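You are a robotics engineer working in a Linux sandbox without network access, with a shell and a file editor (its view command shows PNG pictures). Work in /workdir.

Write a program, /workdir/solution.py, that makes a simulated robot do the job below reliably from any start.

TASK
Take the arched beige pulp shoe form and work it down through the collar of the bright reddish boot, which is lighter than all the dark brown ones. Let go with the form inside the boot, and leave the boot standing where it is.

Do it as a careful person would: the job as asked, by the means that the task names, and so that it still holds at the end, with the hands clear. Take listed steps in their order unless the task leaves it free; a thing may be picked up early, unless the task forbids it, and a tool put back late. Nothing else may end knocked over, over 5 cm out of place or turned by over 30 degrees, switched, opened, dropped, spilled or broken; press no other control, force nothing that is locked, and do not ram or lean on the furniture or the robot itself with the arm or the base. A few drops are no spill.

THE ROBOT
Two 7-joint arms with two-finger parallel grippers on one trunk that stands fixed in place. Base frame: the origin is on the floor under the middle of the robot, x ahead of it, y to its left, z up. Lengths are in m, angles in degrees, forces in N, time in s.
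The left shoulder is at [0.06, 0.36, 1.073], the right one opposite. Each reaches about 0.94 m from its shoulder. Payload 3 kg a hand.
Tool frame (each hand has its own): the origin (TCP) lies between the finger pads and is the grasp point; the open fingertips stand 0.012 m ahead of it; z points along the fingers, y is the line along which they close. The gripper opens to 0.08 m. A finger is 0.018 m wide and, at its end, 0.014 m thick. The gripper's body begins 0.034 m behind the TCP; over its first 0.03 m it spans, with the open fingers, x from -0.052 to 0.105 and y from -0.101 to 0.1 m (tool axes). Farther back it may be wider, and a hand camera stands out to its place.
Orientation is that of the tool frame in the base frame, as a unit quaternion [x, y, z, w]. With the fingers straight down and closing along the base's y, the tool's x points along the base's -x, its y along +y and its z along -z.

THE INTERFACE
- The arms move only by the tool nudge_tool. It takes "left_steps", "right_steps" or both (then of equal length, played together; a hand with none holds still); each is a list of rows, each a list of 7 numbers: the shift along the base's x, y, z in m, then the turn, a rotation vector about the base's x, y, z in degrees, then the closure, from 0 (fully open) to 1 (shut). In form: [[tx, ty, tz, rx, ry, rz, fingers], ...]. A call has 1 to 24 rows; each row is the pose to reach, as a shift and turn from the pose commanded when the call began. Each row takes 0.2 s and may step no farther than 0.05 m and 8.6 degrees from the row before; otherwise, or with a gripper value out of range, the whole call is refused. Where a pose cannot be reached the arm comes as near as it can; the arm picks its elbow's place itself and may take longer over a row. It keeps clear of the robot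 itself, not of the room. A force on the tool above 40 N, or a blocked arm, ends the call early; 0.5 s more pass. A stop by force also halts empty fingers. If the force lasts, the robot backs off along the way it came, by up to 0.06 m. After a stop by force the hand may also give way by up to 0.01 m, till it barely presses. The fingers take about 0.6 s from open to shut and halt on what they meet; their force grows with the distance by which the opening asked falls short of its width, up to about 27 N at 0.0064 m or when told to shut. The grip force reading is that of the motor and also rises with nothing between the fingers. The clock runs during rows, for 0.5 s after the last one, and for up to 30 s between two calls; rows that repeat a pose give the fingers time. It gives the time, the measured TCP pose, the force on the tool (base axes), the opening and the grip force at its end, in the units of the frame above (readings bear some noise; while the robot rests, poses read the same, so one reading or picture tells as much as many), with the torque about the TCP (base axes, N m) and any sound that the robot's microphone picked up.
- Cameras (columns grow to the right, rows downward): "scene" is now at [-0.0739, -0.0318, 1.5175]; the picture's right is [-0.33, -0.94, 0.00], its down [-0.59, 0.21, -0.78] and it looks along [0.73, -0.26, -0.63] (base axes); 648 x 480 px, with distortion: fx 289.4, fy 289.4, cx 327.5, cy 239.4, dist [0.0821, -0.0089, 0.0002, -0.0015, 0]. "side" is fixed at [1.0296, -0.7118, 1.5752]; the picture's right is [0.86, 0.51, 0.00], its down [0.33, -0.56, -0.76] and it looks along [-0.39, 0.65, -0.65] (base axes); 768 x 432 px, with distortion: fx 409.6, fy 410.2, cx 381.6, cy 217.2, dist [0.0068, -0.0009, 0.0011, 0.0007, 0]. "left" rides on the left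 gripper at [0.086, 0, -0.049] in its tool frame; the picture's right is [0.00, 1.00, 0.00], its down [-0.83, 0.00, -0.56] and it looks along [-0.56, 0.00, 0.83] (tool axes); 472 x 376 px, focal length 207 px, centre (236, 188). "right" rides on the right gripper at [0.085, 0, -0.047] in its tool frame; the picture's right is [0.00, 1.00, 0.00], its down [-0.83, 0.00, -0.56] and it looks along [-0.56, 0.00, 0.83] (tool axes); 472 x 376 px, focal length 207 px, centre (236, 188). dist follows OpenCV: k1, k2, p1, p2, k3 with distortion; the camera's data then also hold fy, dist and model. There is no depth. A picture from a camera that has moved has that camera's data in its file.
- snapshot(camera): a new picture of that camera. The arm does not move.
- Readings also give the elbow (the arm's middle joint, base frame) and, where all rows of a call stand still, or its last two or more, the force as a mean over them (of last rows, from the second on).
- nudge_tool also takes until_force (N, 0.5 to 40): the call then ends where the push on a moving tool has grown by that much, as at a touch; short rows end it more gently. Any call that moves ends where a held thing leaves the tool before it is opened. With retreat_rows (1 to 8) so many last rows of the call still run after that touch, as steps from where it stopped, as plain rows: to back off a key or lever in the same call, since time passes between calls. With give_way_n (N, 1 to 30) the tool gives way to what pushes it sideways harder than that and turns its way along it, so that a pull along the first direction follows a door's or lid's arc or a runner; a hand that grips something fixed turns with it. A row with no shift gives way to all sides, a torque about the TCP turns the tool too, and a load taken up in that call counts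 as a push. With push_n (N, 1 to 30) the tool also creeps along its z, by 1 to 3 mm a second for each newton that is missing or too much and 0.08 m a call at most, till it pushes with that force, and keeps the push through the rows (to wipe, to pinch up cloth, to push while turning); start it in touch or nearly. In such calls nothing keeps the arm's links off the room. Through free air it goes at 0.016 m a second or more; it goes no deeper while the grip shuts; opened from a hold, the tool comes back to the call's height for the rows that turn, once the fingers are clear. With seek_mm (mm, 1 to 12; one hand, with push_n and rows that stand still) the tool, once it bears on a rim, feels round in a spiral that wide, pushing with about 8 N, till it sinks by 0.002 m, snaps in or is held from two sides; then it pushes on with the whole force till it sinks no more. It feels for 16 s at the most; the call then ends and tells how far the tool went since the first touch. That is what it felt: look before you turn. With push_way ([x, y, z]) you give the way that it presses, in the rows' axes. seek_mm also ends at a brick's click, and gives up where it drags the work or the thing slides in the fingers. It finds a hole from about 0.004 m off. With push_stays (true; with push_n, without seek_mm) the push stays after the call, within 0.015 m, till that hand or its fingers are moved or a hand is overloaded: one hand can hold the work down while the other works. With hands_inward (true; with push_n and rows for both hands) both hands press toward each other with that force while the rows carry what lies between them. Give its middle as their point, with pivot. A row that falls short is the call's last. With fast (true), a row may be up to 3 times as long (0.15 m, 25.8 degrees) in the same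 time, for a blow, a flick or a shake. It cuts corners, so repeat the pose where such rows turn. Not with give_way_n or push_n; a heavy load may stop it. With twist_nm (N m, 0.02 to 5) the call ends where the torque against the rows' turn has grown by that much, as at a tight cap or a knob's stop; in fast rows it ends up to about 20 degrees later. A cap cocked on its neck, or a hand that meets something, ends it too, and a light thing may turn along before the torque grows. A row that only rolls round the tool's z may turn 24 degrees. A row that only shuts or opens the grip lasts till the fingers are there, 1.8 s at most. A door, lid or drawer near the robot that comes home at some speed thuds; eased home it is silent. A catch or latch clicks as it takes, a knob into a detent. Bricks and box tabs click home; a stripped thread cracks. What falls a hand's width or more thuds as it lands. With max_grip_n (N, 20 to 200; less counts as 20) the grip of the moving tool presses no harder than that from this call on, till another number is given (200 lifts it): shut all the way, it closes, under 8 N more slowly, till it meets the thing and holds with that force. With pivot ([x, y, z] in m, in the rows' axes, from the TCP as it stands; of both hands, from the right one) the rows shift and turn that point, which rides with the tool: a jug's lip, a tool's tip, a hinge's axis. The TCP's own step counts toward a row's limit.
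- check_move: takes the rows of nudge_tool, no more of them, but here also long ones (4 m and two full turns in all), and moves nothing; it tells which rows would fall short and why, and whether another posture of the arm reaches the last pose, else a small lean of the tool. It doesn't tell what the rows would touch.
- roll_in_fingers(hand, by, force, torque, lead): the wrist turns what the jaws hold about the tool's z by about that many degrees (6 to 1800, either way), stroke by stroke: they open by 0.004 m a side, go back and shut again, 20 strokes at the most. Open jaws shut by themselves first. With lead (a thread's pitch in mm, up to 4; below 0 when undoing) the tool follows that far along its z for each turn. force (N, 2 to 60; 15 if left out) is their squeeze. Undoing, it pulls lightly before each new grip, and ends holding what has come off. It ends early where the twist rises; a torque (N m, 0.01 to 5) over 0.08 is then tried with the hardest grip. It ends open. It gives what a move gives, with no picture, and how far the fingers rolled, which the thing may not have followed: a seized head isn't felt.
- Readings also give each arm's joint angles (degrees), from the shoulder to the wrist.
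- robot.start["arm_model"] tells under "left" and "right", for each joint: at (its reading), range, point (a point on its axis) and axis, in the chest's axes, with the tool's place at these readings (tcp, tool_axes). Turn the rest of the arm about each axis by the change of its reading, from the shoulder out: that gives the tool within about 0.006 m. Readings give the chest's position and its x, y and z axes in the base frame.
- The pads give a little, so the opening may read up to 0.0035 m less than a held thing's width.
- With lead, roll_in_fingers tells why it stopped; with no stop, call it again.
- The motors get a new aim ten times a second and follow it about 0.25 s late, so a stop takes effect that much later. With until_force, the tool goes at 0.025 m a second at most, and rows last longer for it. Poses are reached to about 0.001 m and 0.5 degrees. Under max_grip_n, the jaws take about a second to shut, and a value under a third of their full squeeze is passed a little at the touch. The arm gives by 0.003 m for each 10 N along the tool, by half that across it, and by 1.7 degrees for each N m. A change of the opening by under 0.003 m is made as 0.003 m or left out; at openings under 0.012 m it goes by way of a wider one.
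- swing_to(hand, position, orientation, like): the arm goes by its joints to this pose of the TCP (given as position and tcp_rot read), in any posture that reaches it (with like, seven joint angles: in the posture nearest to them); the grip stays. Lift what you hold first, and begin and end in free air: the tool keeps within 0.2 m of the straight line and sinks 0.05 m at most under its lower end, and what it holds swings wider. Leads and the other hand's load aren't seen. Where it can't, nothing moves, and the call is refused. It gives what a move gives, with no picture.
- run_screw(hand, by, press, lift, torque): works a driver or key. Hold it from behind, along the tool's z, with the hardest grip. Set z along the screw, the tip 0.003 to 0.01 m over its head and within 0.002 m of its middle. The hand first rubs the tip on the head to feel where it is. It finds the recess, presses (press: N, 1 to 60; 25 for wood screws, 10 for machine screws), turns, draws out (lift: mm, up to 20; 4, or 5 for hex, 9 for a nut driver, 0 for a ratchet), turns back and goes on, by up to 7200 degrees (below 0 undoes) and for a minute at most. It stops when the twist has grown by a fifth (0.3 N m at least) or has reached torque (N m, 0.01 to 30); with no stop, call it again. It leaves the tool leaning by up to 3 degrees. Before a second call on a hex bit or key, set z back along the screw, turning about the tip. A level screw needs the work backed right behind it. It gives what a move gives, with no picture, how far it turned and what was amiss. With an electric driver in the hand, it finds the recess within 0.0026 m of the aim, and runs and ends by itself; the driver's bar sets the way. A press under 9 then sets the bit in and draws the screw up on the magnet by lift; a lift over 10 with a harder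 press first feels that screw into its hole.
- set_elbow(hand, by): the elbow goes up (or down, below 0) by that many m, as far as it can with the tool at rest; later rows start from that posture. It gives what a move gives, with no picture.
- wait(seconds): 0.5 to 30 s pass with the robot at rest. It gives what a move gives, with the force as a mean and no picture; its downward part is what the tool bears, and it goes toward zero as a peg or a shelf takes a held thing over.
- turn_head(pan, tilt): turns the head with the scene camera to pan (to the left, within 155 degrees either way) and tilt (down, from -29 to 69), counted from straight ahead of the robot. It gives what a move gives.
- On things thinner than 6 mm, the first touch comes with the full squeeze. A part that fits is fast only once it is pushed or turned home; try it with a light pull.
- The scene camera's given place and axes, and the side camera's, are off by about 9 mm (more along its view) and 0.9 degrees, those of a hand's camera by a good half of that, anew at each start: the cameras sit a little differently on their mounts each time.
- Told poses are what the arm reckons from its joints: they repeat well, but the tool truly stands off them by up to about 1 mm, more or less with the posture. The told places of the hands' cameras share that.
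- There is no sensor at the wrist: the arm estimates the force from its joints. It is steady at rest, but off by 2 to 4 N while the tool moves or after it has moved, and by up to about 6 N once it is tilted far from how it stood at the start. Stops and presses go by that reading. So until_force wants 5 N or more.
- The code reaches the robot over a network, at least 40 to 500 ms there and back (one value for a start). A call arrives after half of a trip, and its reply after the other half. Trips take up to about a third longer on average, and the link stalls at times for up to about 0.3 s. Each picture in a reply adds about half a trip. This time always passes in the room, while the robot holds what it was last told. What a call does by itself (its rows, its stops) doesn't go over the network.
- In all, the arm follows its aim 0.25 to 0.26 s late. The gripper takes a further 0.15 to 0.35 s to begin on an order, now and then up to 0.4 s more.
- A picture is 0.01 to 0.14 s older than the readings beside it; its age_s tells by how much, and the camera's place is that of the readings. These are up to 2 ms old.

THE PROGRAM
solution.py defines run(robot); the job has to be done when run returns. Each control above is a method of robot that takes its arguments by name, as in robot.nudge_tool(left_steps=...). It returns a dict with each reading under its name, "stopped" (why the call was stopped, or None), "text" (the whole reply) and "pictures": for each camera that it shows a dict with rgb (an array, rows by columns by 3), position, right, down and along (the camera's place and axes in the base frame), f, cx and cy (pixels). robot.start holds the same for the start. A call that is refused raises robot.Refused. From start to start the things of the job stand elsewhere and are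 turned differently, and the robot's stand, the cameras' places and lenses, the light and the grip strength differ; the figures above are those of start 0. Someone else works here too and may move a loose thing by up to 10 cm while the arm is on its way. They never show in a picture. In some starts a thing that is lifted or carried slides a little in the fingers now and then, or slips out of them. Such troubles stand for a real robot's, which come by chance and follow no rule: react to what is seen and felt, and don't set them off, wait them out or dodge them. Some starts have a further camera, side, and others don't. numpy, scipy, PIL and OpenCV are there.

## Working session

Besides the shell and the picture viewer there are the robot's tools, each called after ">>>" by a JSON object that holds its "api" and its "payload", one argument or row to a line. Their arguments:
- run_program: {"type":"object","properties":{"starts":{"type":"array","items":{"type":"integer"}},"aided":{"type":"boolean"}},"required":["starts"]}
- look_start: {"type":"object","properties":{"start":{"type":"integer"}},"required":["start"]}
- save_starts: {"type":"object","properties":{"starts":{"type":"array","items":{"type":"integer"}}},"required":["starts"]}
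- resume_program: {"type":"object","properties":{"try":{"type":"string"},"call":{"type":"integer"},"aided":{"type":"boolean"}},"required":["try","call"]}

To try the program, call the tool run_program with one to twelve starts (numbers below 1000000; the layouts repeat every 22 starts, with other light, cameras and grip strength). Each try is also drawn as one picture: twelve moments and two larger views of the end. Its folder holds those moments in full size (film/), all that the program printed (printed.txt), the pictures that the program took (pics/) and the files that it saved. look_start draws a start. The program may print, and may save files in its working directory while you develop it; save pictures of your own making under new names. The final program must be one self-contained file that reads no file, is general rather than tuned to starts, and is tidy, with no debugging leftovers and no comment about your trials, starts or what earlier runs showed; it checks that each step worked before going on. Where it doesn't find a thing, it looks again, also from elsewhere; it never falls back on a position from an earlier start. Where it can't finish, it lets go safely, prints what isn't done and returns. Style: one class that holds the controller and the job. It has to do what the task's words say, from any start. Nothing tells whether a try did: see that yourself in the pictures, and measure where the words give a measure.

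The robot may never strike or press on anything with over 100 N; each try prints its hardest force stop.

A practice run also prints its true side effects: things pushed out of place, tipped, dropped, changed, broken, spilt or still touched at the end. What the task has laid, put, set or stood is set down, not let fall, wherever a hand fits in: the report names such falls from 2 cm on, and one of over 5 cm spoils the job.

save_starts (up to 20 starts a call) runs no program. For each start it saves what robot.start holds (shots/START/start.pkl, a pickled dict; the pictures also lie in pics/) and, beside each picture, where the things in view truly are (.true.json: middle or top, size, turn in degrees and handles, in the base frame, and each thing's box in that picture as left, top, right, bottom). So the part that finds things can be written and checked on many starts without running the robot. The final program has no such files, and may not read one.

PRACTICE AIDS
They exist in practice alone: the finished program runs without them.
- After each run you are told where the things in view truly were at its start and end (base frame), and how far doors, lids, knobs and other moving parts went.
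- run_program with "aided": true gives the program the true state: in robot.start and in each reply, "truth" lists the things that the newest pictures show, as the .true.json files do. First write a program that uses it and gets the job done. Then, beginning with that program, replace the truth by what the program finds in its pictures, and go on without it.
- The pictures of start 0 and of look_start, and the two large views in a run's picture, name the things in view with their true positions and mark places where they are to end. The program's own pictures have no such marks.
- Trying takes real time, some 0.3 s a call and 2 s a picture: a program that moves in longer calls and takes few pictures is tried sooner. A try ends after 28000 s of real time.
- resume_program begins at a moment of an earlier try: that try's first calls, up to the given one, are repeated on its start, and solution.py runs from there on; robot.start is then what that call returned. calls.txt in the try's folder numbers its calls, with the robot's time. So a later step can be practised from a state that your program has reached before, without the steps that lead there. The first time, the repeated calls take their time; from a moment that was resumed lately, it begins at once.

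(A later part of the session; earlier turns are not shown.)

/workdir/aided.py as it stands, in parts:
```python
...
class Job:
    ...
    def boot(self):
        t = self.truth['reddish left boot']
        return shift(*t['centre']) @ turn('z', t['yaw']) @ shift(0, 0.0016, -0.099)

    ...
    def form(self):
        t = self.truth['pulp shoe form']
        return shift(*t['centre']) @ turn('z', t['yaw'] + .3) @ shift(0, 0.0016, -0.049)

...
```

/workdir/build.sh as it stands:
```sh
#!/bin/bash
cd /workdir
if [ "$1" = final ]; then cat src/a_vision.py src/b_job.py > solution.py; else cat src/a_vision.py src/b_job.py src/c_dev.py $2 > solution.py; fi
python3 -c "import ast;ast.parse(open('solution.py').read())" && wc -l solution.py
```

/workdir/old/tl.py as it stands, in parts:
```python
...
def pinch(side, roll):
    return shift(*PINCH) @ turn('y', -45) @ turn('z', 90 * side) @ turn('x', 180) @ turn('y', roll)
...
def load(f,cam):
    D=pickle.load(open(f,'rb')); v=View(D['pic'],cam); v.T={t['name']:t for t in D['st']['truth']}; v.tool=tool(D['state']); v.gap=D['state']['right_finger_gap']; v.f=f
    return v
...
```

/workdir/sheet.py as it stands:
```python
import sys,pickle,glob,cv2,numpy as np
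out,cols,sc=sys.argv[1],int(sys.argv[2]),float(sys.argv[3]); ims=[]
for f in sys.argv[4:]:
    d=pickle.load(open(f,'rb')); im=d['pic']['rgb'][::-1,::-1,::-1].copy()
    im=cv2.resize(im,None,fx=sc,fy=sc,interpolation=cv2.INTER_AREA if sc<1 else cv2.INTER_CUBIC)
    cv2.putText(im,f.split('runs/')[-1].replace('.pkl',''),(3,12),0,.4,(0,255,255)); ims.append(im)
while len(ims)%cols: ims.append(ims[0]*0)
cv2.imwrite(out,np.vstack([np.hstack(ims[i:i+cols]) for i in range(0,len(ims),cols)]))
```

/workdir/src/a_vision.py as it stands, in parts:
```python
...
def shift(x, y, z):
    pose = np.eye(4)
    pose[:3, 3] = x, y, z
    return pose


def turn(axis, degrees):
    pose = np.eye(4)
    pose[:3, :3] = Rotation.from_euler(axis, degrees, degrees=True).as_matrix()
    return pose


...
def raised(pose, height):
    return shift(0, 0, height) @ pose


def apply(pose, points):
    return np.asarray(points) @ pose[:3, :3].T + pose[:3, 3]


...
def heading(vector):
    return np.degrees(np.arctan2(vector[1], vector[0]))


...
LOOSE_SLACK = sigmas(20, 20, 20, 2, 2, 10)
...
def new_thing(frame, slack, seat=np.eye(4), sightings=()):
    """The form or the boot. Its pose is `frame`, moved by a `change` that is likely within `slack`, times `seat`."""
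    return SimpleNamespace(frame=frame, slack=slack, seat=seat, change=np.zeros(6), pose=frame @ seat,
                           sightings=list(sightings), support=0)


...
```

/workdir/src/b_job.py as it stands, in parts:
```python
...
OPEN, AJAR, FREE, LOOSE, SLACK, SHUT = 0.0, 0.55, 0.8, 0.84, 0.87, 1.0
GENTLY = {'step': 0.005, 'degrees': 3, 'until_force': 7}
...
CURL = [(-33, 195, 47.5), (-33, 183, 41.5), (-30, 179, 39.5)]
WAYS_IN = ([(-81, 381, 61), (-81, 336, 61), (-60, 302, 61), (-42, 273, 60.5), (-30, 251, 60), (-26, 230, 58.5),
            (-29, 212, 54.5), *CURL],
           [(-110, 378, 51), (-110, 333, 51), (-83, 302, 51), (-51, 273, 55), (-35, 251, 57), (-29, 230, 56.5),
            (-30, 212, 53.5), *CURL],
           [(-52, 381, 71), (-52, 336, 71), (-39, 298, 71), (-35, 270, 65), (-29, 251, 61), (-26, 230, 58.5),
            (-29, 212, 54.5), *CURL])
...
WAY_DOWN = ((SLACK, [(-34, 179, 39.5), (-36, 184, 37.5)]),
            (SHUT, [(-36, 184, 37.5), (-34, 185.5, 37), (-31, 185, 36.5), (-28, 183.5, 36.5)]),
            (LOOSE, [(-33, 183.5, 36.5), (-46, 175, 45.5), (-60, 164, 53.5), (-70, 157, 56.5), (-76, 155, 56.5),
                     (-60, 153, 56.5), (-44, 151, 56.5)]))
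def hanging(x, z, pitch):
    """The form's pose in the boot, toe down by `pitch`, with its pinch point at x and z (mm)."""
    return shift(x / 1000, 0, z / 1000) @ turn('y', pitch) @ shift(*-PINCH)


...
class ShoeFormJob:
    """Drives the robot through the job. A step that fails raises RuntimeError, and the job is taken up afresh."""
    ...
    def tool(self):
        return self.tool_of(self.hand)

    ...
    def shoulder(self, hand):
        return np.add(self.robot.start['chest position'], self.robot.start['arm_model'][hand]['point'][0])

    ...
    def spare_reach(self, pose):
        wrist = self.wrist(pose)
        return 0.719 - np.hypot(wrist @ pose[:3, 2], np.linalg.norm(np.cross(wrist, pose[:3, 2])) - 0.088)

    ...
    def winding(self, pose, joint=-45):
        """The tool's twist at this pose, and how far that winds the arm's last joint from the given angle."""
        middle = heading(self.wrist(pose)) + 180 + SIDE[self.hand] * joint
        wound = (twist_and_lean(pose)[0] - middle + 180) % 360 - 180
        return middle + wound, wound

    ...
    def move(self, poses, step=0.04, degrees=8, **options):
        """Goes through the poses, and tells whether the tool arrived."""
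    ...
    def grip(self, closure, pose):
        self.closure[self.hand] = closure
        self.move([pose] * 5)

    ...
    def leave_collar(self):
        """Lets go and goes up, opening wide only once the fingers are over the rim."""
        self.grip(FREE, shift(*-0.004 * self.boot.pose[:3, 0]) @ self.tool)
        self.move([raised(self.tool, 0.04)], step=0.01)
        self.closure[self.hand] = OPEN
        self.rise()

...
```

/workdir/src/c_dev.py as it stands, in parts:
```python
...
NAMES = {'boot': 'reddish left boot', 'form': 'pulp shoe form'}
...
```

>>> {"api": "run_program", "payload": {
  "starts": [465509,658978,257017,469494,128913,422482,698473,512970,372523,671504,340119]
}}

```text
start 465509: the program ran to its end; ended at 112 s after 54 calls; force stops 0; side effects: none; picture: runs/027_start465509/film.png
truly, at the start (base frame, m): pulp shoe form middle [0.812, 0.086, 0.864], turned -2.0 degrees; reddish left boot middle [0.737, -0.254, 0.859], turned 145.0 degrees; crepe rubber block middle [0.659, 0.071, 0.827], turned -66.0 degrees; wrapping sheet middle [0.76, 0.183, 0.816], its own corners [[0.628, 0.41, 0.818], [0.586, 0.005, 0.817], [0.884, -0.036, 0.818], [0.927, 0.369, 0.816]], 100% lying open
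truly, at the end (base frame, m): pulp shoe form middle [0.727, -0.247, 0.833], turned 144.0 degrees; reddish left boot middle [0.734, -0.253, 0.859], turned 144.0 degrees
Done: the form lies in the boot.

start 658978: the program ran to its end; ended at 115 s after 53 calls; force stops 0; side effects: none; picture: runs/027_start658978/film.png
truly, at the start (base frame, m): pulp shoe form middle [0.762, 0.086, 0.864], turned -2.0 degrees; reddish left boot middle [0.757, -0.293, 0.859], turned 114.0 degrees; crepe rubber block middle [0.609, 0.072, 0.827], turned -66.0 degrees; wrapping sheet middle [0.71, 0.184, 0.816], its own corners [[0.578, 0.41, 0.818], [0.536, 0.005, 0.817], [0.834, -0.036, 0.818], [0.877, 0.369, 0.816]], 100% lying open; tied sheet bundle middle [0.707, 0.217, 0.787], turned -96.0 degrees
truly, at the end (base frame, m): pulp shoe form middle [0.761, -0.31, 0.836], turned 113.0 degrees; reddish left boot middle [0.754, -0.291, 0.859], turned 113.0 degrees
Done: the form lies in the boot.

start 257017: the program ran to its end; ended at 108 s after 54 calls; force stops 0; side effects: none; picture: runs/027_start257017/film.png
truly, at the start (base frame, m): pulp shoe form middle [0.762, 0.186, 0.864], turned -2.0 degrees; reddish left boot middle [0.736, -0.249, 0.859], turned 158.0 degrees; crepe rubber block middle [0.609, 0.171, 0.827], turned -66.0 degrees
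truly, at the end (base frame, m): pulp shoe form middle [0.741, -0.255, 0.835], turned 159.0 degrees; reddish left boot middle [0.733, -0.25, 0.859], turned 157.0 degrees
Done: the form lies in the boot.

start 469494: the program ran to its end; ended at 104 s after 54 calls; force stops 0; side effects: none; picture: runs/027_start469494/film.png
truly, at the start (base frame, m): pulp shoe form middle [0.812, 0.136, 0.864], turned -2.0 degrees; reddish left boot middle [0.737, -0.23, 0.859], turned -173.0 degrees; crepe rubber block middle [0.659, 0.121, 0.827], turned -66.0 degrees; wrapping sheet middle [0.76, 0.233, 0.816], its own corners [[0.628, 0.46, 0.818], [0.586, 0.055, 0.817], [0.884, 0.014, 0.818], [0.927, 0.419, 0.816]], 100% lying open
truly, at the end (base frame, m): pulp shoe form middle [0.754, -0.229, 0.836], turned -173.0 degrees; reddish left boot middle [0.734, -0.23, 0.859], turned -173.0 degrees
Done: the form lies in the boot.

start 128913: the program ran to its end; ended at 101 s after 52 calls; force stops 0; side effects: none; picture: runs/027_start128913/film.png
truly, at the start (base frame, m): pulp shoe form middle [0.812, 0.136, 0.864], turned -2.0 degrees; reddish left boot middle [0.741, -0.163, 0.859], turned -60.0 degrees; crepe rubber block middle [0.659, 0.121, 0.827], turned -66.0 degrees
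truly, at the end (base frame, m): pulp shoe form middle [0.743, -0.168, 0.834], turned -58.0 degrees; reddish left boot middle [0.741, -0.166, 0.859], turned -59.0 degrees
Done: the form lies in the boot.

start 422482: the program ran to its end; ended at 106 s after 52 calls; force stops 0; side effects: none; picture: runs/027_start422482/film.png
truly, at the start (base frame, m): pulp shoe form middle [0.862, 0.136, 0.864], turned -2.0 degrees; reddish left boot middle [0.804, -0.303, 0.859], turned -92.0 degrees; crepe rubber block middle [0.709, 0.121, 0.827], turned -66.0 degrees; wrapping sheet middle [0.81, 0.233, 0.816], its own corners [[0.678, 0.46, 0.818], [0.636, 0.055, 0.817], [0.934, 0.014, 0.818], [0.977, 0.419, 0.816]], 100% lying open; tied sheet bundle middle [0.807, 0.267, 0.787], turned -96.0 degrees
truly, at the end (base frame, m): pulp shoe form middle [0.805, -0.29, 0.836], turned -91.0 degrees; reddish left boot middle [0.802, -0.306, 0.859], turned -92.0 degrees
Done: the form lies in the boot.

start 698473: the program ran to its end; ended at 87 s after 52 calls; force stops 0; side effects: none; picture: runs/027_start698473/film.png
truly, at the start (base frame, m): pulp shoe form middle [0.812, 0.186, 0.864], turned -2.0 degrees; reddish left boot middle [0.737, -0.16, 0.859], turned 19.0 degrees
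truly, at the end (base frame, m): pulp shoe form middle [0.746, -0.157, 0.833], turned 20.0 degrees; reddish left boot middle [0.738, -0.161, 0.859], turned 19.0 degrees
Done: the form lies in the boot.

start 512970: the program ran to its end; ended at 103 s after 52 calls; force stops 0; side effects: none; picture: runs/027_start512970/film.png
truly, at the start (base frame, m): pulp shoe form middle [0.812, 0.136, 0.864], turned -2.0 degrees; reddish left boot middle [0.765, -0.251, 0.859], turned 64.0 degrees; crepe rubber block middle [0.659, 0.122, 0.827], turned -66.0 degrees
truly, at the end (base frame, m): pulp shoe form middle [0.756, -0.265, 0.836], turned 66.0 degrees; reddish left boot middle [0.766, -0.25, 0.859], turned 64.0 degrees
Done: the form lies in the boot.

start 372523: the program ran to its end; ended at 107 s after 52 calls; force stops 0; side effects: none; picture: runs/027_start372523/film.png
truly, at the start (base frame, m): pulp shoe form middle [0.762, 0.186, 0.864], turned -2.0 degrees; reddish left boot middle [0.689, -0.234, 0.859], turned -18.0 degrees; crepe rubber block middle [0.609, 0.172, 0.827], turned -66.0 degrees; wrapping sheet middle [0.71, 0.284, 0.816], its own corners [[0.578, 0.51, 0.818], [0.536, 0.105, 0.817], [0.834, 0.064, 0.818], [0.877, 0.469, 0.816]], 100% lying open
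truly, at the end (base frame, m): pulp shoe form middle [0.687, -0.233, 0.834], turned -18.0 degrees; reddish left boot middle [0.691, -0.234, 0.859], turned -18.0 degrees
Done: the form lies in the boot.

start 671504: the program ran to its end; ended at 101 s after 52 calls; force stops 0; side effects: none; picture: runs/027_start671504/film.png
truly, at the start (base frame, m): pulp shoe form middle [0.812, 0.136, 0.864], turned -2.0 degrees; reddish left boot middle [0.695, -0.28, 0.859], turned 97.0 degrees; crepe rubber block middle [0.659, 0.121, 0.827], turned -66.0 degrees; wrapping sheet middle [0.76, 0.233, 0.816], its own corners [[0.628, 0.46, 0.818], [0.586, 0.055, 0.817], [0.884, 0.014, 0.818], [0.927, 0.419, 0.816]], 100% lying open; tied sheet bundle middle [0.757, 0.267, 0.787], turned -96.0 degrees
truly, at the end (base frame, m): pulp shoe form middle [0.696, -0.296, 0.836], turned 99.0 degrees; reddish left boot middle [0.695, -0.279, 0.859], turned 97.0 degrees
Done: the form lies in the boot.

start 340119: the program ran to its end; ended at 96 s after 55 calls; force stops 0; side effects: none; picture: runs/027_start340119/film.png
truly, at the start (base frame, m): pulp shoe form middle [0.762, 0.086, 0.864], turned -2.0 degrees; reddish left boot middle [0.746, -0.191, 0.859], turned -131.0 degrees; wrapping sheet middle [0.71, 0.183, 0.816], its own corners [[0.578, 0.41, 0.818], [0.536, 0.005, 0.817], [0.834, -0.036, 0.818], [0.877, 0.369, 0.816]], 100% lying open; crepe rubber block middle [0.609, 0.071, 0.827], turned -66.0 degrees; tied sheet bundle middle [0.707, 0.217, 0.787], turned -96.0 degrees
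truly, at the end (base frame, m): pulp shoe form middle [0.738, -0.201, 0.833], turned -128.0 degrees; reddish left boot middle [0.743, -0.193, 0.859], turned -130.0 degrees
Done: the form lies in the boot.
```

```bash
cd /workdir && for d in runs/027_*; do echo $d $(grep -E "MISS|plan" $d/log.txt | cut -c1-220) $(grep grasp $d/log.txt | awk '{print $3}' | tr '\n' ' ') $(grep grasp $d/log.txt | grep -c '[1-9]\.'); done; grep -h "measure" runs/02[57]*/log.txt | grep -c None; cat runs/027_start465509/calls.txt | cut -c1-110 | head -60
```

```text
runs/027_start128913 plan right ([(-1, -5)], [0]) 0.0026 0.0023 0.0023 1
runs/027_start257017 plan right ([(-1, 5)], [0]) 0.0026 0.0026 0.0026 0
runs/027_start340119 plan right ([(-1, -5)], [0]) 0.0027 0.0027 0.0027 0
runs/027_start372523 plan right ([(-1, 0)], [0]) 0.0026 0.0026 0.0026 0
runs/027_start422482 plan right ([(-1, -5)], [0]) 0.0024 0.0024 0.0024 0
runs/027_start465509 plan right ([(-1, 5)], [0]) 0.0023 0.0023 0.0023 0
runs/027_start469494 plan right ([(-1, 0)], [0]) 0.0026 0.0026 0.0026 0
runs/027_start512970 plan right ([(-1, 0)], [0]) 0.0025 0.0025 0.0025 0
runs/027_start658978 plan right ([(-1, 5)], [0]) 0.0024 0.0024 0.0024 0
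runs/027_start671504 plan right ([(-1, 0)], [0]) 0.0027 0.0027 0.0027 1
runs/027_start698473 plan right ([(-1, -5)], [0]) 0.0027 0.0027 0.0027 0
0
1 6.1 s nudge_tool
2 9.9 s nudge_tool
3 10.2 s snapshot
4 13.6 s nudge_tool
5 13.8 s snapshot
6 16.2 s nudge_tool
7 16.4 s snapshot
8 19.8 s nudge_tool
9 20.1 s snapshot
10 25.1 s nudge_tool
11 26.7 s nudge_tool
12 27.0 s snapshot
13 31.0 s nudge_tool
14 31.3 s snapshot
15 33.5 s nudge_tool
16 33.7 s snapshot
17 34.2 s check_move
18 36.9 s nudge_tool
19 37.1 s snapshot
20 39.1 s nudge_tool
21 39.3 s snapshot
22 41.3 s nudge_tool
23 43.9 s nudge_tool
24 45.6 s nudge_tool
25 45.9 s snapshot
26 48.2 s nudge_tool
27 53.1 s nudge_tool
28 56.5 s nudge_tool
29 56.8 s snapshot
30 59.8 s nudge_tool
31 60.1 s snapshot
32 64.0 s nudge_tool
33 68.8 s nudge_tool
34 70.2 s nudge_tool
35 72.0 s nudge_tool
36 73.1 s nudge_tool
37 75.0 s nudge_tool
38 76.4 s nudge_tool
39 78.2 s nudge_tool
40 83.0 s nudge_tool
41 84.0 s nudge_tool
42 85.8 s nudge_tool
43 87.5 s nudge_tool
44 89.2 s nudge_tool
45 94.0 s nudge_tool
46 97.4 s nudge_tool
47 97.8 s snapshot
48 101.2 s nudge_tool
49 101.5 s snapshot
50 103.5 s nudge_tool
51 103.7 s snapshot
52 107.1 s nudge_tool
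53 107.4 s snapshot
54 111.5 s nudge_tool
```

```bash
cd /workdir && cat runs/027_start128913/log.txt runs/027_start671504/log.txt; python3 sheet.py pics/a.png 3 1 runs/027_start128913/v_09* runs/027_start128913/v_1[01]* runs/027_start671504/v_09* runs/027_start671504/v_1[01]*
```

```text
measure boot right 0 4 (([ 741.6, -161.2, 759.6]), -59.5, [0.59, 0.72, 0.78, 0.93], ([-3.9, 0.3, -1.4, -0. , 0.2, 0.1]))
measure form right 4 7 (([810.5, 136.1, 815.4]), -1.1, [0.99, 0.67, 0.77], ([-3.9, -0.7, -2.7, -0.1, 0.2, 0.2]))
plan right ([(-1, -5)], [0])
grasp 10 0.0026 [-0. -0. 0. -0. 0. 0.] {}
grasp 11 0.0023 [-0.1 0.1 1.8 0.4 -1.1 1.7] {}
grasp 12 0.0023 [-0. -0. 0. -0. 0. 0.] {}
laid [-45.1  0.4 151.8]
measure boot right 12 16 (([ 741.9, -164.4, 760.7]), -59.3, [0.62, 0.79, 0.81, 0.9], ([-3.4, 0.8, -3.3, 0. , 0.1, 0.4]))
clock 101.0 looks 16 cpu 5
measure boot right 0 4 (([ 693.6, -280.3, 759.7]), 97.1, [0.52, 0.94, 0.94, 0.94], ([ 4.1, -2. , 6.4, -0.1, -0.5, -0.2]))
measure form right 4 7 (([811.1, 135.2, 815.7]), -2.0, [1.0, 0.65, 0.81], ([ 5.7, -3.6, 5.4, -0.3, -0.8, -0. ]))
plan right ([(-1, 0)], [0])
grasp 10 0.0027 [-0. -0. 0. -0. -0. 0.] {}
grasp 11 0.0027 [-1. -0.6 3.2 0.2 -1.2 3. ] {}
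grasp 12 0.0027 [-0. -0. 0. -0. -0. 0.] {}
laid [-45.6  0.1 151.1]
measure boot right 12 16 (([ 693.7, -279.5, 760.1]), 97.0, [0.94, 0.96, 0.94], ([ 4.5, -2.2, 5.7, -0.1, -0.6, 0. ]))
clock 100.5 looks 16 cpu 5
```

View /workdir/pics/a.png

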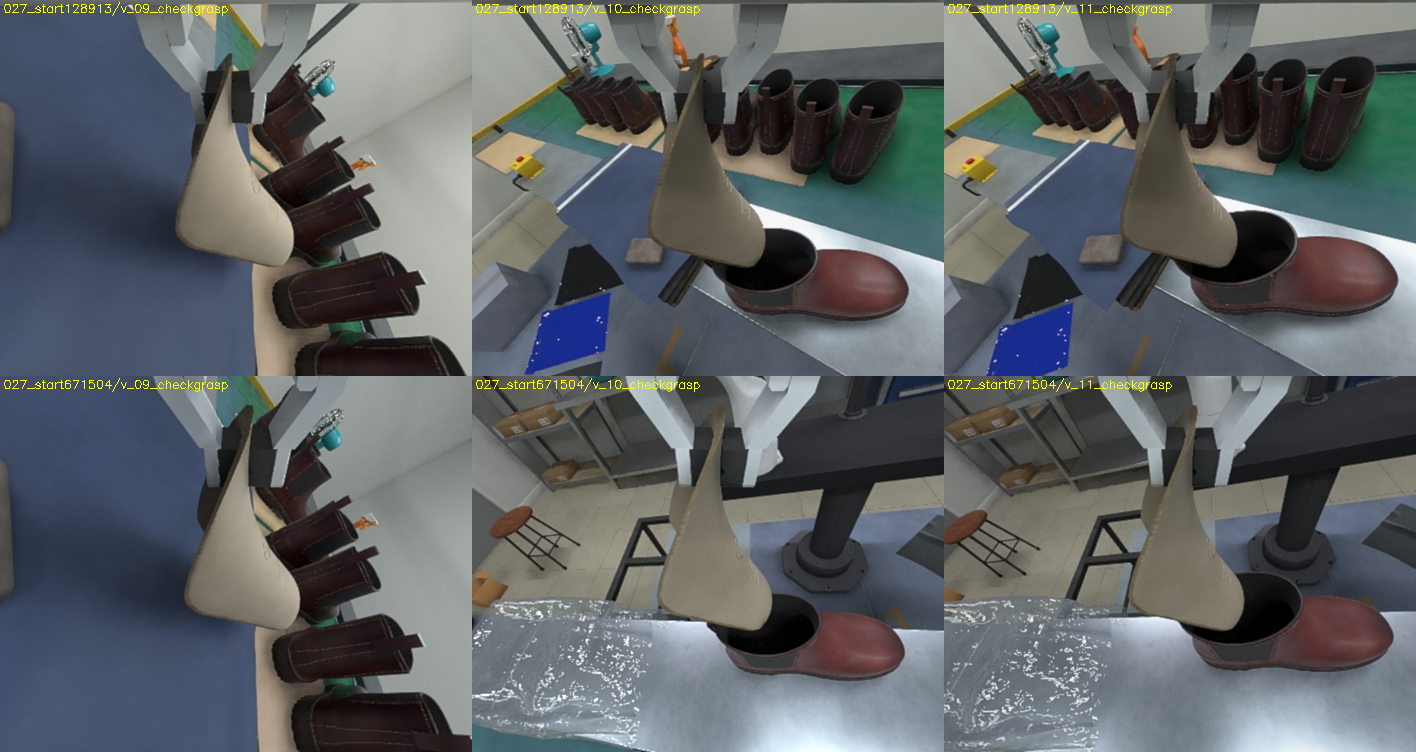

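```bash
cd /workdir && export OMP_NUM_THREADS=1 && cat > t16.py <<'EOF'
exec(open('tl.py').read())
st=pickle.load(open('shots/0/start.pkl','rb'))
j=ShoeFormJob.__new__(ShoeFormJob); j.robot=SimpleNamespace(start=st); j.hand='right'; j.state=st
ways=[[hanging(*p) for p in w] for w in WAYS_IN]
def best(form,boot,most):
    b=-1
    for side in (-1,1):
        for roll in range(-most,most+1,5):
            g=pinch(side,roll); f=min(j.spare_reach(form@g),j.spare_reach(raised(form,.04)@g))
            if f<=b: continue
            for w in ways:
                P=[boot@p@g for p in w]
                if max(abs(j.winding(p)[1]) for p in P+[form@g])<163: b=max(b,min(f,min(map(j.spare_reach,P))))
    return b
rng=np.random.default_rng(int(sys.argv[1])); n=[0,0,0]
for i in range(300):
    d=rng.choice([-.05,0,.05],2); form=shift(.812+d[0],.136+d[1],.815)@turn('z',-2)
    yaw=rng.uniform(-180,180); boot=shift(rng.uniform(.69,.815)+d[0],rng.uniform(-.31,-.12)+d[1],.76)@turn('z',yaw)
    a=best(form,boot,15)
    if a>.002: n[0]+=1; continue
    f2=shift(*form[:3,3])@turn('z',heading(form[:3,3]-j.shoulder('right'))); b=best(f2,boot,20)
    n[1 if b>.002 else 2]+=1; print(d,boot[:2,3],round(yaw),round(a,3),round(b,3))
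print(n)
EOF
(python3 t16.py 0 > o1 & python3 t16.py 1 > o2; wait); cat o1 o2
```

```text
[-0.05  0.05] [ 0.72 -0.12] 149 -1 0.1
[0. 0.] [ 0.81 -0.24] 140 -1 0.061
[0.05 0.  ] [ 0.77 -0.19] 140 -1 0.05
[-0.05 -0.05] [ 0.74 -0.31] 120 -1 0.155
[0.05 0.  ] [ 0.86 -0.22] 178 -0.052 -0.049
[ 0.05 -0.05] [ 0.86 -0.18] 131 -1 0.014
[0.05 0.05] [ 0.83 -0.16] -174 -0.044 -0.042
[0.05 0.05] [ 0.85 -0.25] -156 -0.03 -0.026
[0.05 0.  ] [ 0.75 -0.15] 148 -1 0.05
[-0.05  0.05] [ 0.76 -0.12] 165 -1 0.058
[0.05 0.  ] [ 0.86 -0.2 ] -148 -0.049 -0.043
[0.05 0.05] [ 0.85 -0.11] -10 -0.016 -0.007
[0.05 0.05] [ 0.82 -0.09] 37 -0.021 0.001
[ 0.05 -0.05] [ 0.79 -0.3 ] 121 -1 0.074
[0.05 0.05] [ 0.8  -0.18] 101 -0.012 0.022
[0.05 0.  ] [ 0.83 -0.15] -180 -0.039 -0.035
[ 0.05 -0.05] [ 0.83 -0.2 ] 156 -1 0.016
[-0.05  0.05] [ 0.68 -0.21] 144 -1 0.103
[0.05 0.05] [ 0.84 -0.12] 65 -0.021 0.018
[0.05 0.05] [ 0.84 -0.23] 149 -1 0.012
[0.05 0.05] [ 0.86 -0.1 ] 27 -0.047 -0.044
[-0.05  0.05] [ 0.72 -0.19] 140 -1 0.103
[0.05 0.05] [ 0.83 -0.16] 31 -0.012 0.013
[0.05 0.05] [ 0.86 -0.13] -110 -0.02 -0.007
[ 0.   -0.05] [ 0.81 -0.31] 135 -1 0.068
[0.05 0.05] [ 0.77 -0.08] 55 0.001 0.023
[0.05 0.  ] [ 0.8  -0.23] 144 -1 0.047
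[0.05 0.  ] [ 0.76 -0.28] 142 -1 0.05
[0.05 0.05] [ 0.81 -0.24] 106 -0.012 0.022
[0.05 0.05] [ 0.77 -0.08] 91 -0.006 0.023
[0.05 0.05] [ 0.85 -0.09] -118 -0.033 -0.021
[-0.05  0.  ] [ 0.72 -0.26] 127 -1 0.132
[0.05 0.05] [ 0.83 -0.18] -175 -0.038 -0.033
[0.05 0.  ] [ 0.85 -0.22] 35 0.002 0.022
[0.05 0.05] [ 0.86 -0.12] 9 -0.038 -0.035
[0.05 0.05] [ 0.86 -0.18] 24 -0.032 -0.019
[ 0.05 -0.05] [ 0.86 -0.19] -124 -0.024 -0.013
[0. 0.] [ 0.81 -0.26] -176 -0.003 -0.003
[0.05 0.05] [ 0.79 -0.2 ] -174 -0.002 0.01
[0.05 0.  ] [ 0.79 -0.14] 133 -1 0.047
[0.   0.05] [ 0.76 -0.13] 138 -1 0.063
[0.05 0.  ] [ 0.84 -0.16] 109 -0.004 0.031
[ 0.05 -0.05] [ 0.82 -0.28] -171 -0.017 -0.017
[0.05 0.05] [ 0.81 -0.19] 130 -1 0.023
[0.05 0.  ] [ 0.8  -0.29] 123 -1 0.049
[0.05 0.  ] [ 0.86 -0.21] -163 -0.062 -0.06
[0.   0.05] [ 0.77 -0.22] 158 -1 0.061
[0.05 0.  ] [ 0.83 -0.24] 98 0.002 0.045
[-0.05  0.  ] [ 0.73 -0.24] 157 -1 0.117
[0. 0.] [ 0.73 -0.26] 126 -1 0.092
[ 0.05 -0.05] [ 0.86 -0.23] -146 -0.037 -0.03
[ 0.   -0.05] [ 0.7  -0.21] 159 -1 0.115
[0.05 0.05] [ 0.84 -0.18] 155 -1 0.002
[0.05 0.05] [ 0.85 -0.16] -131 -0.026 -0.017
[0.05 0.  ] [ 0.78 -0.17] 161 -1 0.045
[ 0.05 -0.05] [ 0.78 -0.27] 133 -1 0.072
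[ 0.05 -0.05] [ 0.84 -0.28] -161 -0.027 -0.023
[0.05 0.05] [ 0.85 -0.26] 73 -0.012 0.022
[0.   0.05] [ 0.79 -0.2 ] 145 -1 0.058
[0.05 0.05] [ 0.85 -0.2 ] -179 -0.05 -0.047
[0.05 0.  ] [ 0.75 -0.21] 157 -1 0.05
[239, 39, 22]
[0. 0.] [ 0.71 -0.13] 162 -1 0.091
[0.05 0.05] [ 0.81 -0.21] 81 -0.004 0.023
[0. 0.] [ 0.76 -0.26] 127 -1 0.091
[0.05 0.05] [ 0.76 -0.17] 167 -0.021 0.023
[0.   0.05] [ 0.79 -0.09] 151 -1 0.037
[0.05 0.05] [ 0.84 -0.23] -157 -0.034 -0.03
[0.05 0.  ] [ 0.83 -0.21] 150 -1 0.025
[0.05 0.  ] [ 0.86 -0.23] -126 -0.011 0.001
[ 0.05 -0.05] [ 0.83 -0.29] 176 -0.022 -0.019
[0.   0.05] [ 0.81 -0.26] 124 -1 0.061
[0.05 0.05] [ 0.82 -0.25] 54 -0.004 0.023
[-0.05  0.  ] [ 0.68 -0.31] 138 -1 0.133
[0. 0.] [ 0.74 -0.29] 135 -1 0.092
[0.05 0.  ] [ 0.82 -0.19] -147 -0.008 -0.002
[0.05 0.05] [ 0.79 -0.15] -160 -0.007 -0.006
[0.   0.05] [ 0.79 -0.1 ] -134 0.001 0.008
[0.   0.05] [ 0.79 -0.11] -161 -0.03 -0.03
[ 0.05 -0.05] [ 0.83 -0.2 ] 168 -0.01 -0.003
[0.05 0.  ] [ 0.84 -0.12] 160 -1 -0.017
[0.05 0.05] [ 0.85 -0.25] 82 -0.02 0.02
[0. 0.] [ 0.69 -0.28] 153 -1 0.092
[0.05 0.05] [ 0.84 -0.13] -131 -0.028 -0.019
[0.05 0.05] [ 0.79 -0.17] 84 -0.004 0.023
[0. 0.] [ 0.71 -0.23] 134 -1 0.092
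[0.05 0.05] [ 0.83 -0.13] 145 -1 0.018
[0.05 0.05] [ 0.84 -0.16] 27 -0.017 0.002
[ 0.05 -0.05] [ 0.85 -0.22] -146 -0.034 -0.027
[ 0.   -0.05] [ 0.79 -0.18] -167 -0.001 -0.001
[0.   0.05] [ 0.81 -0.15] 152 -1 0.034
[0.05 0.05] [ 0.86 -0.19] 141 -1 0.001
[-0.05 -0.05] [ 0.73 -0.32] 126 -1 0.155
[0.05 0.  ] [ 0.86 -0.28] 115 0.002 0.041
[0.05 0.05] [ 0.8  -0.12] 156 -1 0.02
[0.05 0.05] [ 0.78 -0.12] -150 0.001 0.004
[0.05 0.05] [ 0.79 -0.1 ] 105 -0.016 0.022
[0. 0.] [ 0.81 -0.13] -152 -0.024 -0.021
[0.05 0.05] [ 0.82 -0.14] -133 -0.015 -0.007
[0.   0.05] [ 0.78 -0.08] 139 -1 0.058
[ 0.05 -0.05] [ 0.86 -0.2 ] -135 -0.03 -0.021
[0.05 0.05] [ 0.86 -0.19] 156 -1 -0.021
[0.05 0.05] [ 0.81 -0.13] 51 -0.009 0.022
[ 0.05 -0.05] [ 0.79 -0.33] 130 -1 0.072
[0.05 0.  ] [ 0.78 -0.22] 137 -1 0.049
[0.05 0.  ] [ 0.84 -0.16] 6 -0.007 -0.004
[0. 0.] [ 0.69 -0.25] 144 -1 0.092
[0.   0.05] [ 0.76 -0.12] 139 -1 0.063
[0.   0.05] [ 0.72 -0.15] 165 -0.009 0.064
[0.05 0.05] [ 0.79 -0.11] 111 -0.012 0.022
[-0.05 -0.05] [ 0.67 -0.17] 145 -1 0.157
[0.05 0.  ] [ 0.86 -0.19] -172 -0.066 -0.065
[0.05 0.05] [ 0.84 -0.26] 153 -1 0.01
[0.05 0.05] [ 0.86 -0.2 ] 143 -1 -0.003
[248, 33, 19]
```

```bash
cd /workdir && export OMP_NUM_THREADS=1 && cat > t17.py <<'EOF'
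exec(open('t16.py').read().split('rng=')[0])
np.set_printoptions(precision=0)
for x,y,yaw in ((.836,-.15,180),(.836,-.25,180),(.84,-.15,-140),(.85,-.15,-110),(.836,-.1,10),(.836,-.1,30),(.82,-.2,-165)):
    boot=shift(x,y,.76)@turn('z',yaw); print(x,y,yaw)
    for roll in (-30,-15,0,15,30):
        g=pinch(-1,roll); W=WAYS_IN[2 if abs(yaw)>90 else 1]
        print('  ',roll,np.array([j.spare_reach(boot@hanging(*p)@g) for p in W])*1e3,np.array([j.spare_reach(boot@hanging(*p)@g) for _,w in WAY_DOWN for p in w])*1e3)
EOF
python3 t17.py; python3 clear.py | cut -c1-175 | tail -19
```

```text
0.836 -0.15 180
   -30 [-42. -30. -11. -20. -23. -25. -38. -62. -81. -84.] [-88. -97. -97. -97. -96. -93. -97. -79. -67. -67. -72. -57. -42.]
   -15 [-22. -10.  11.   1.  -3.  -6. -20. -46. -66. -70.] [-74. -84. -84. -84. -83. -80. -84. -63. -48. -47. -53. -37. -22.]
   0 [ -6.   6.  27.  17.  13.  10.  -4. -30. -51. -55.] [-59. -69. -69. -69. -68. -65. -70. -48. -33. -32. -38. -22.  -6.]
   15 [  5.  17.  37.  28.  24.  22.   8. -18. -38. -41.] [-45. -55. -55. -55. -54. -51. -56. -36. -22. -22. -27. -12.   4.]
   30 [ 10.  21.  41.  33.  30.  28.  15.  -8. -26. -29.] [-33. -42. -42. -42. -40. -37. -42. -26. -16. -17. -23.  -7.   9.]
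0.836 -0.25 180
   -30 [-10.   2.  22.  13.  10.   7.  -6. -30. -49. -53.] [-57. -66. -66. -66. -64. -61. -66. -48. -35. -36. -41. -26. -10.]
   -15 [  4.  17.  38.  28.  23.  21.   7. -20. -41. -45.] [-48. -58. -58. -59. -57. -54. -59. -38. -22. -22. -28. -12.   4.]
   0 [ 14.  26.  48.  37.  33.  31.  16. -11. -32. -37.] [-41. -51. -51. -51. -50. -47. -52. -29. -13. -13. -18.  -2.  13.]
   15 [ 18.  31.  52.  42.  38.  36.  22.  -5. -25. -29.] [-33. -43. -43. -43. -42. -39. -44. -23.  -8.  -8. -14.   2.  18.]
   30 [ 18.  29.  50.  41.  38.  36.  23.  -1. -20. -23.] [-27. -36. -36. -36. -34. -31. -36. -19.  -8.  -9. -15.   1.  17.]
0.84 -0.15 -140
   -30 [ 20.  31.  50.  43.  41.  40.  28.   6. -11. -14.] [-17. -26. -26. -25. -24. -21. -26. -11.  -2.  -4. -10.   6.  21.]
   -15 [  7.  19.  39.  31.  27.  26.  13. -11. -30. -33.] [-37. -46. -46. -46. -45. -42. -47. -28. -16. -16. -21.  -6.   9.]
   0 [-12.   1.  21.  12.   8.   6.  -8. -33. -52. -56.] [-60. -69. -69. -69. -68. -65. -70. -49. -34. -34. -39. -24. -10.]
   15 [-36. -23.  -4. -13. -17. -19. -32. -57. -76. -80.] [-83. -92. -92. -93. -92. -89. -93. -73. -58. -57. -62. -48. -34.]
   30 [ -63.  -52.  -33.  -42.  -45.  -47.  -59.  -82.  -99. -103.] [-106. -115. -115. -115. -114. -111. -115.  -97.  -85.  -84.  -89.  -75.  -62.]
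0.85 -0.15 -110
   -30 [44. 54. 69. 66. 66. 65. 58. 45. 35. 34.] [31. 26. 26. 26. 27. 29. 26. 34. 38. 36. 32. 42. 52.]
   -15 [10. 22. 37. 34. 32. 32. 25. 10. -2. -4.] [ -6. -12. -12. -12. -11.  -9. -13.  -1.   7.   7.   3.  13.  23.]
   0 [-32. -19.  -3.  -8.  -9. -10. -17. -33. -45. -47.] [-50. -56. -56. -56. -56. -54. -57. -43. -33. -32. -35. -26. -16.]
   15 [-78. -65. -50. -55. -57. -57. -64. -79. -92. -94.] [ -96. -103. -103. -103. -102. -100. -103.  -89.  -78.  -77.  -80.  -71.  -62.]
   30 [-125. -114.  -99. -104. -105. -105. -112. -126. -138. -140.] [-142. -148. -148. -148. -147. -146. -148. -135. -126. -125. -128. -119. -111.]
0.836 -0.1 10
   -30 [ 47.  62.  45.   7. -12. -13.   0.  25.  44.  48.] [52. 59. 59. 59. 57. 54. 59. 45. 34. 35. 41. 25.  9.]
   -15 [ 34.  50.  34.  -4. -22. -23.  -8.  19.  42.  46.] [50. 58. 58. 58. 57. 54. 59. 42. 28. 27. 33. 17.  2.]
   0 [ 23.  40.  24. -14. -32. -32. -16.  12.  35.  40.] [44. 52. 52. 52. 51. 48. 53. 34. 19. 18. 24.  9. -7.]
   15 [ 14.  30.  15. -23. -40. -40. -25.   2.  25.  29.] [ 33.  41.  41.  41.  40.  37.  42.  24.  10.   9.  15.  -1. -16.]
   30 [  9.  23.   7. -29. -47. -47. -34.  -9.  11.  15.] [ 19.  27.  27.  26.  25.  22.  27.  12.  -1.  -1.   5. -10. -25.]
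0.836 -0.1 30
   -30 [  1.  16.   1. -35. -53. -53. -40. -15.   5.   9.] [ 13.  20.  20.  20.  19.  16.  21.   5.  -7.  -7.  -1. -16. -31.]
   -15 [ 10.  26.  11. -26. -43. -43. -28.  -1.  22.  26.] [ 30.  38.  38.  38.  36.  34.  38.  21.   6.   5.  11.  -4. -19.]
   0 [ 22.  39.  24. -14. -32. -32. -16.  12.  35.  39.] [43. 52. 52. 51. 50. 47. 52. 34. 19. 18. 24.  8. -7.]
   15 [ 37.  53.  37.  -1. -19. -19.  -5.  22.  44.  48.] [52. 60. 60. 60. 59. 56. 61. 44. 30. 30. 36. 20.  4.]
   30 [53. 68. 50. 12. -6. -7.  6. 30. 49. 53.] [57. 64. 64. 64. 62. 59. 64. 51. 40. 40. 46. 31. 15.]
0.82 -0.2 -165
   -30 [ 17.  28.  48.  40.  37.  35.  21.  -3. -22. -26.] [-30. -39. -39. -38. -37. -34. -39. -21. -10. -10. -16.  -0.  16.]
   -15 [ 21.  34.  55.  45.  41.  39.  24.  -3. -23. -27.] [-31. -41. -41. -41. -40. -37. -42. -21.  -6.  -6. -12.   5.  21.]
   0 [ 21.  34.  55.  45.  40.  38.  23.  -4. -26. -30.] [-34. -44. -44. -44. -43. -40. -45. -23.  -6.  -6. -12.   4.  20.]
   15 [ 16.  28.  49.  39.  35.  33.  18.  -8. -29. -33.] [-37. -47. -47. -47. -46. -43. -48. -27. -11. -11. -17.  -1.  15.]
   30 [  6.  17.  38.  29.  26.  24.  10. -15. -34. -37.] [-41. -50. -50. -50. -49. -46. -50. -32. -20. -21. -27. -11.   5.]
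320  | 9.9@-186 -190:   8  | 9.9@-178 -190:   8  | 9.9@-154 -190: -54  | 9.9@-128 -168: -92  | 7.9@ -96 -130: -66  | 7.3@ -70 -102: -40  | 7.6@ -46  -78: -12 
310  | 9.9@-186 -190:   0  | 9.9@-178 -190:  -6  | 9.9@-150 -190:-114  | 7.2@-122 -152: -92  | 6.2@ -88 -120: -64  | 6.2@ -64  -94: -38  | 6.2@ -40  -70: -14 
300  | 9.9@-188 -190: -10  | 9.9@-174 -190: -92  | 7.4@-144 -176:-116  | 5.5@-110 -136: -90  | 5.0@ -82 -108: -64  | 5.0@ -58  -86: -38  | 5.5@ -38  -64: -12 
290  | 9.9@-186 -190: -22  | 9.5@-168 -190:-138  | 5.5@-128 -152:-114  | 4.4@ -98 -120: -88  | 4.3@ -74  -96: -62  | 4.4@ -52  -78: -36  | 4.6@ -32  -60: -12 
280  | 9.9@-180 -190:-102  | 5.7@-152 -176:-138  | 3.0@-118 -130:-114  | 2.8@ -92 -104: -86  | 3.4@ -66  -84: -60  | 3.7@ -46  -68: -34  | 4.1@ -28  -52: -10 
270  | 6.7@-170 -190:-156  | 0.8@-138 -140:-136  |-0.2@-110            | 0.5@ -86  -88: -84  | 2.0@ -60  -72: -58  | 2.9@ -38  -60: -32  | 3.4@ -24  -46:  -8 
260  |-1.9@-152            |-6.4@-124            |-4.8@-102            |-1.7@ -78            | 0.4@ -56  -58: -54  | 2.1@ -32  -50: -30  | 2.6@ -18  -40:  -8 
250  |-9.6@-142            |-9.5@-118            |-5.1@ -98            |-1.8@ -76            | 0.0@ -50  -50: -50  | 0.7@ -28  -36: -26  | 1.9@ -14  -32:  -6 
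240  |-13.3@-134            |-10.6@-114            |-6.3@ -94            |-2.5@ -70            |-0.1@ -46            | 1.0@ -24  -36: -24  | 0.6@ -10  -20:  -4 
230  |-14.0@-132            |-9.6@-112            |-5.3@ -90            |-1.4@ -66            | 0.5@ -42  -46: -42  | 0.6@ -22  -30: -20  | 1.1@  -8  -22:  -4 
220  |-14.4@-128            |-8.3@-108            |-3.9@ -86            | 0.0@ -60  -60: -60  | 1.3@ -38  -46: -36  | 1.0@ -22  -34: -16  | 0.6@  -8  -20:  -4 
210  |-13.5@-126            |-6.8@-104            |-1.9@ -80            | 1.2@ -54  -60: -54  | 1.9@ -32  -46: -30  | 1.5@ -22  -34: -14  | 1.1@ -14  -22:  -6 
200  |-12.1@-122            |-4.9@-100            | 0.1@ -74  -74: -74  | 2.0@ -48  -60: -46  | 2.2@ -28  -46: -24  | 1.9@ -20  -34: -14  | 1.4@ -14  -24:  -8 
190  |-10.1@-116            |-2.1@ -94            | 1.5@ -66  -74: -64  | 2.2@ -44  -60: -36  | 2.2@ -28  -48: -20  | 2.2@ -20  -36: -14* | 1.7@ -14  -24: -10*
180  |-7.4@-112            | 0.3@ -86  -86: -86  | 2.0@ -58  -74: -52  | 2.1@ -40  -60: -30  | 2.2@ -28  -46: -18* | 1.6@ -20  -30: -16* | 0.5@ -14  -16: -14*
170  |-4.1@-106            | 1.2@ -74  -86: -72  | 1.1@ -42  -64: -40  | 1.3@ -26  -44: -22* | 1.2@ -20  -30: -18* | 0.2@ -18  -18: -18* |-1.5@ -16          *
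160  |-1.4@ -96            |-0.4@ -56            | 0.4@ -30  -34: -30* | 0.1@ -18  -18: -18* |-0.5@ -16          * |-1.6@ -16          * |-3.4@ -16          *
150  |-1.7@ -80            | 0.2@ -40  -42: -40  | 0.5@ -22  -28: -20* | 0.2@ -16  -16: -16* |-1.6@ -14          * |-3.3@ -14          * |-4.4@ -14          *
140  |-0.8@ -58            | 1.2@ -26  -38: -24* | 0.9@ -16  -24: -14* |-0.4@ -14          * |-1.6@ -12          * |-4.3@ -12          * |-5.6@ -12          *
```

```bash
cd /workdir && export OMP_NUM_THREADS=1 && cat > t18.py <<'EOF'
exec(open('t16.py').read().split('def best')[0])
FLAT=[(-110,378,51),(-110,333,51),(-83,302,51),(-62,273,52),(-48,251,52),(-39,230,52),(-33,212,51),*CURL]
STEEP=WAYS_IN[2][:6]+[(-24,212,58),(-22,200,58),(-60,182,62),(-80,175,63)]
G={r:pinch(-1,r) for r in range(-30,31,5)}
def H(w): return [hanging(*p) for p in w]
DOWN=[(-36,184,37.5)]
W={'base':[H(w) for w in WAYS_IN],'down':[H(w+DOWN) for w in WAYS_IN],'flat':[H(FLAT)],'steep':[H(STEEP)]}
def table(form,boot):
    f={r:min(j.spare_reach(form@g),j.spare_reach(raised(form,.04)@g)) for r,g in G.items()}
    return {k:{r:max(min(j.spare_reach(boot@p@g) for p in w) for w in ws) for r,g in G.items()} for k,ws in W.items()},f
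rng=np.random.default_rng(int(sys.argv[1])); from collections import Counter; n=Counter()
for i in range(250):
    d=[.05,rng.choice([-.05,0,.05])]; form=shift(.812+d[0],.136+d[1],.815)@turn('z',-2)
    yaw=rng.uniform(-180,180); s=abs(np.sin(np.radians(yaw))); boot=shift(rng.uniform(.736-.045*s,.79+.02*s)+d[0],rng.uniform(-.305,-.13)+d[1],.76)@turn('z',yaw)
    T,f=table(form,boot); f2=shift(*form[:3,3])@turn('z',heading(form[:3,3]-j.shoulder('right'))); f2={r:min(j.spare_reach(f2@g),j.spare_reach(raised(f2,.04)@g)) for r,g in G.items()}
    ok=lambda ks,m,f:any(min(T[k][r],f[r])>.002 for k in ks for r in G if abs(r)<=m)
    for name,a in (('direct',(['base'],15,f)),('direct+down',(['down'],15,f)),('near20',(['base'],20,f2)),('near20 down',(['down'],20,f2)),('near30',(['base'],30,f2)),('20+flat',(['base','flat'],20,f2)),('20+steep',(['base','steep'],20,f2)),('30+flat',(['base','flat'],30,f2)),('20 all',(['base','flat','steep'],20,f2)),('30 all',(['base','flat','steep'],30,f2))): n[name]+=not ok(*a)
print({k:v/2.5 for k,v in n.items()})
EOF
(python3 t18.py 0 > o1 & python3 t18.py 1 > o2; wait); cat o1 o2
```

```text
{'direct': 26.4, 'direct+down': 30.4, 'near20': 10.0, 'near20 down': 13.2, 'near30': 7.6, '20+flat': 9.6, '20+steep': 4.4, '30+flat': 7.6, '20 all': 4.0, '30 all': 3.6}
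{'direct': 30.0, 'direct+down': 34.8, 'near20': 11.6, 'near20 down': 17.2, 'near30': 7.6, '20+flat': 11.6, '20+steep': 2.4, '30+flat': 7.6, '20 all': 2.4, '30 all': 2.4}
```

```bash
cd /workdir && sed -n 24,36p runs/027_start469494/calls.txt; cat runs/027_start469494/log.txt | head -4; python3 - <<'EOF'
import pickle,glob
D=pickle.load(open(sorted(glob.glob('/workdir/runs/026_start5/v_*.pkl'))[-1],'rb'))
print([t for t in D['st']['truth'] if 'form' in t['name']])
D=pickle.load(open('/workdir/runs/027_start469494/v_11_checkgrasp.pkl','rb')); print(D['boot'].round(5).tolist(), D['st']['clock'] if 'clock' in D['st'] else D['st'].keys())
EOF
```

```text
24 43.3 s nudge_tool
25 43.4 s snapshot
26 45.5 s nudge_tool
27 50.2 s nudge_tool
28 52.3 s nudge_tool
29 52.5 s snapshot
30 55.4 s nudge_tool
31 55.6 s snapshot
32 59.6 s nudge_tool
33 64.3 s nudge_tool
34 65.6 s nudge_tool
35 67.3 s nudge_tool
36 68.5 s nudge_tool
measure boot right 0 4 (([ 737. , -230.9, 762.3]), -172.5, [0.93, 0.78, 0.84, 0.82], ([-3.8, -1.9, 4.5, -1.2, 0. , -0.3]))
measure form right 4 7 (([810.3, 136.3, 818.1]), -2.0, [0.99, 0.72, 0.81], ([-3. , -3.3, 4.7, -1.3, -0.1, -0.3]))
plan right ([(-1, 0)], [0])
grasp 10 0.0026 [-0. -0. 0. -0. -0. 0.] {}
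[{'name': 'pulp shoe form', 'centre': [0.676, -0.174, 0.874], 'size': [0.155, 0.069, 0.1], 'yaw': 118.0, 'tilt': 53, 'foot_top_z': [0.782, 0.967]}]
[[-0.99211, 0.12538, 0.00135, 0.73666], [-0.12538, -0.99211, -1e-05, -0.23108], [0.00133, -0.00018, 1.0, 0.76006], [0.0, 0.0, 0.0, 1.0]] dict_keys(['stopped', 'text', 'taken'])
```

```bash
cd /workdir && cat > src/e_steep.py <<'EOF'


class Exp(Dev):
    def __init__(self, robot):
        self.robot, self.state, self.hand = robot, robot.start, 'right'
        self.closure = {'right': SHUT, 'left': OPEN}
        B = np.array([[-0.99211, 0.12538, 0.00135, 0.73666], [-0.12538, -0.99211, -1e-05, -0.23108], [0.00133, -0.00018, 1.0, 0.76006], [0.0, 0.0, 0.0, 1.0]])
        B[:3, :3] = Rotation.from_matrix(B[:3, :3]).as_matrix()
        self.boot = new_thing(B, LOOSE_SLACK); self.grasp = self.planned_grasp = pinch(-1, 0)
    def tell(self, tag):
        T = {t['name']: t for t in self.robot.snapshot(camera='right').get('truth', [])}
        f, b = T.get(NAMES['form']), T.get(NAMES['boot']); inv = np.linalg.inv(self.boot.pose)
        print(tag, 'tcp', (apply(inv, self.tool[:3, 3]) * 1e3).round(), 'form', f and ((apply(inv, f['centre']) * 1e3).round(), f.get('tilt'), f.get('foot_top_z')), 'boot', b and ((apply(inv, b['centre']) * 1e3).round(), b.get('tilt')), 'F', (inv[:3, :3] @ self.state['right_ft_force']).round(), 'STOP' if self.state['stopped'] else '')
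    def run(self):
        P = lambda p: self.boot.pose @ hanging(*p) @ self.grasp
        self.state = self.robot.nudge_tool(right_steps=[[0, 0, 0, 0, 0, 0, 1]])
        self.move([P(p) for p in IN[:2]], **GENTLY); self.move([P(p) for p in IN[2:]], **GENTLY); self.tell('in')
        for closure, way in DOWN:
            self.grip(closure, P(way[0])); self.tell(f'g{closure}')
            for p in way[1:]:
                self.move([P(p)], **GENTLY); self.tell(p)
        self.leave_collar(); self.tell('end')

IN = [(-60, 302, 61), (-42, 273, 60.5), (-30, 251, 60), (-26, 230, 58.5), (-27, 212, 56), (-26, 194, 53)]
DOWN = [(FREE, [(-26, 194, 54), (-45, 189, 58), (-62, 182, 61), (-72, 178, 62), (-82, 175, 62), (-88, 172, 62), (-75, 166, 60), (-60, 160, 58), (-45, 156, 58)])]
def run(robot):
    Exp(robot).run()
EOF
./build.sh dev src/e_steep.py
```

```text
879 solution.py
```

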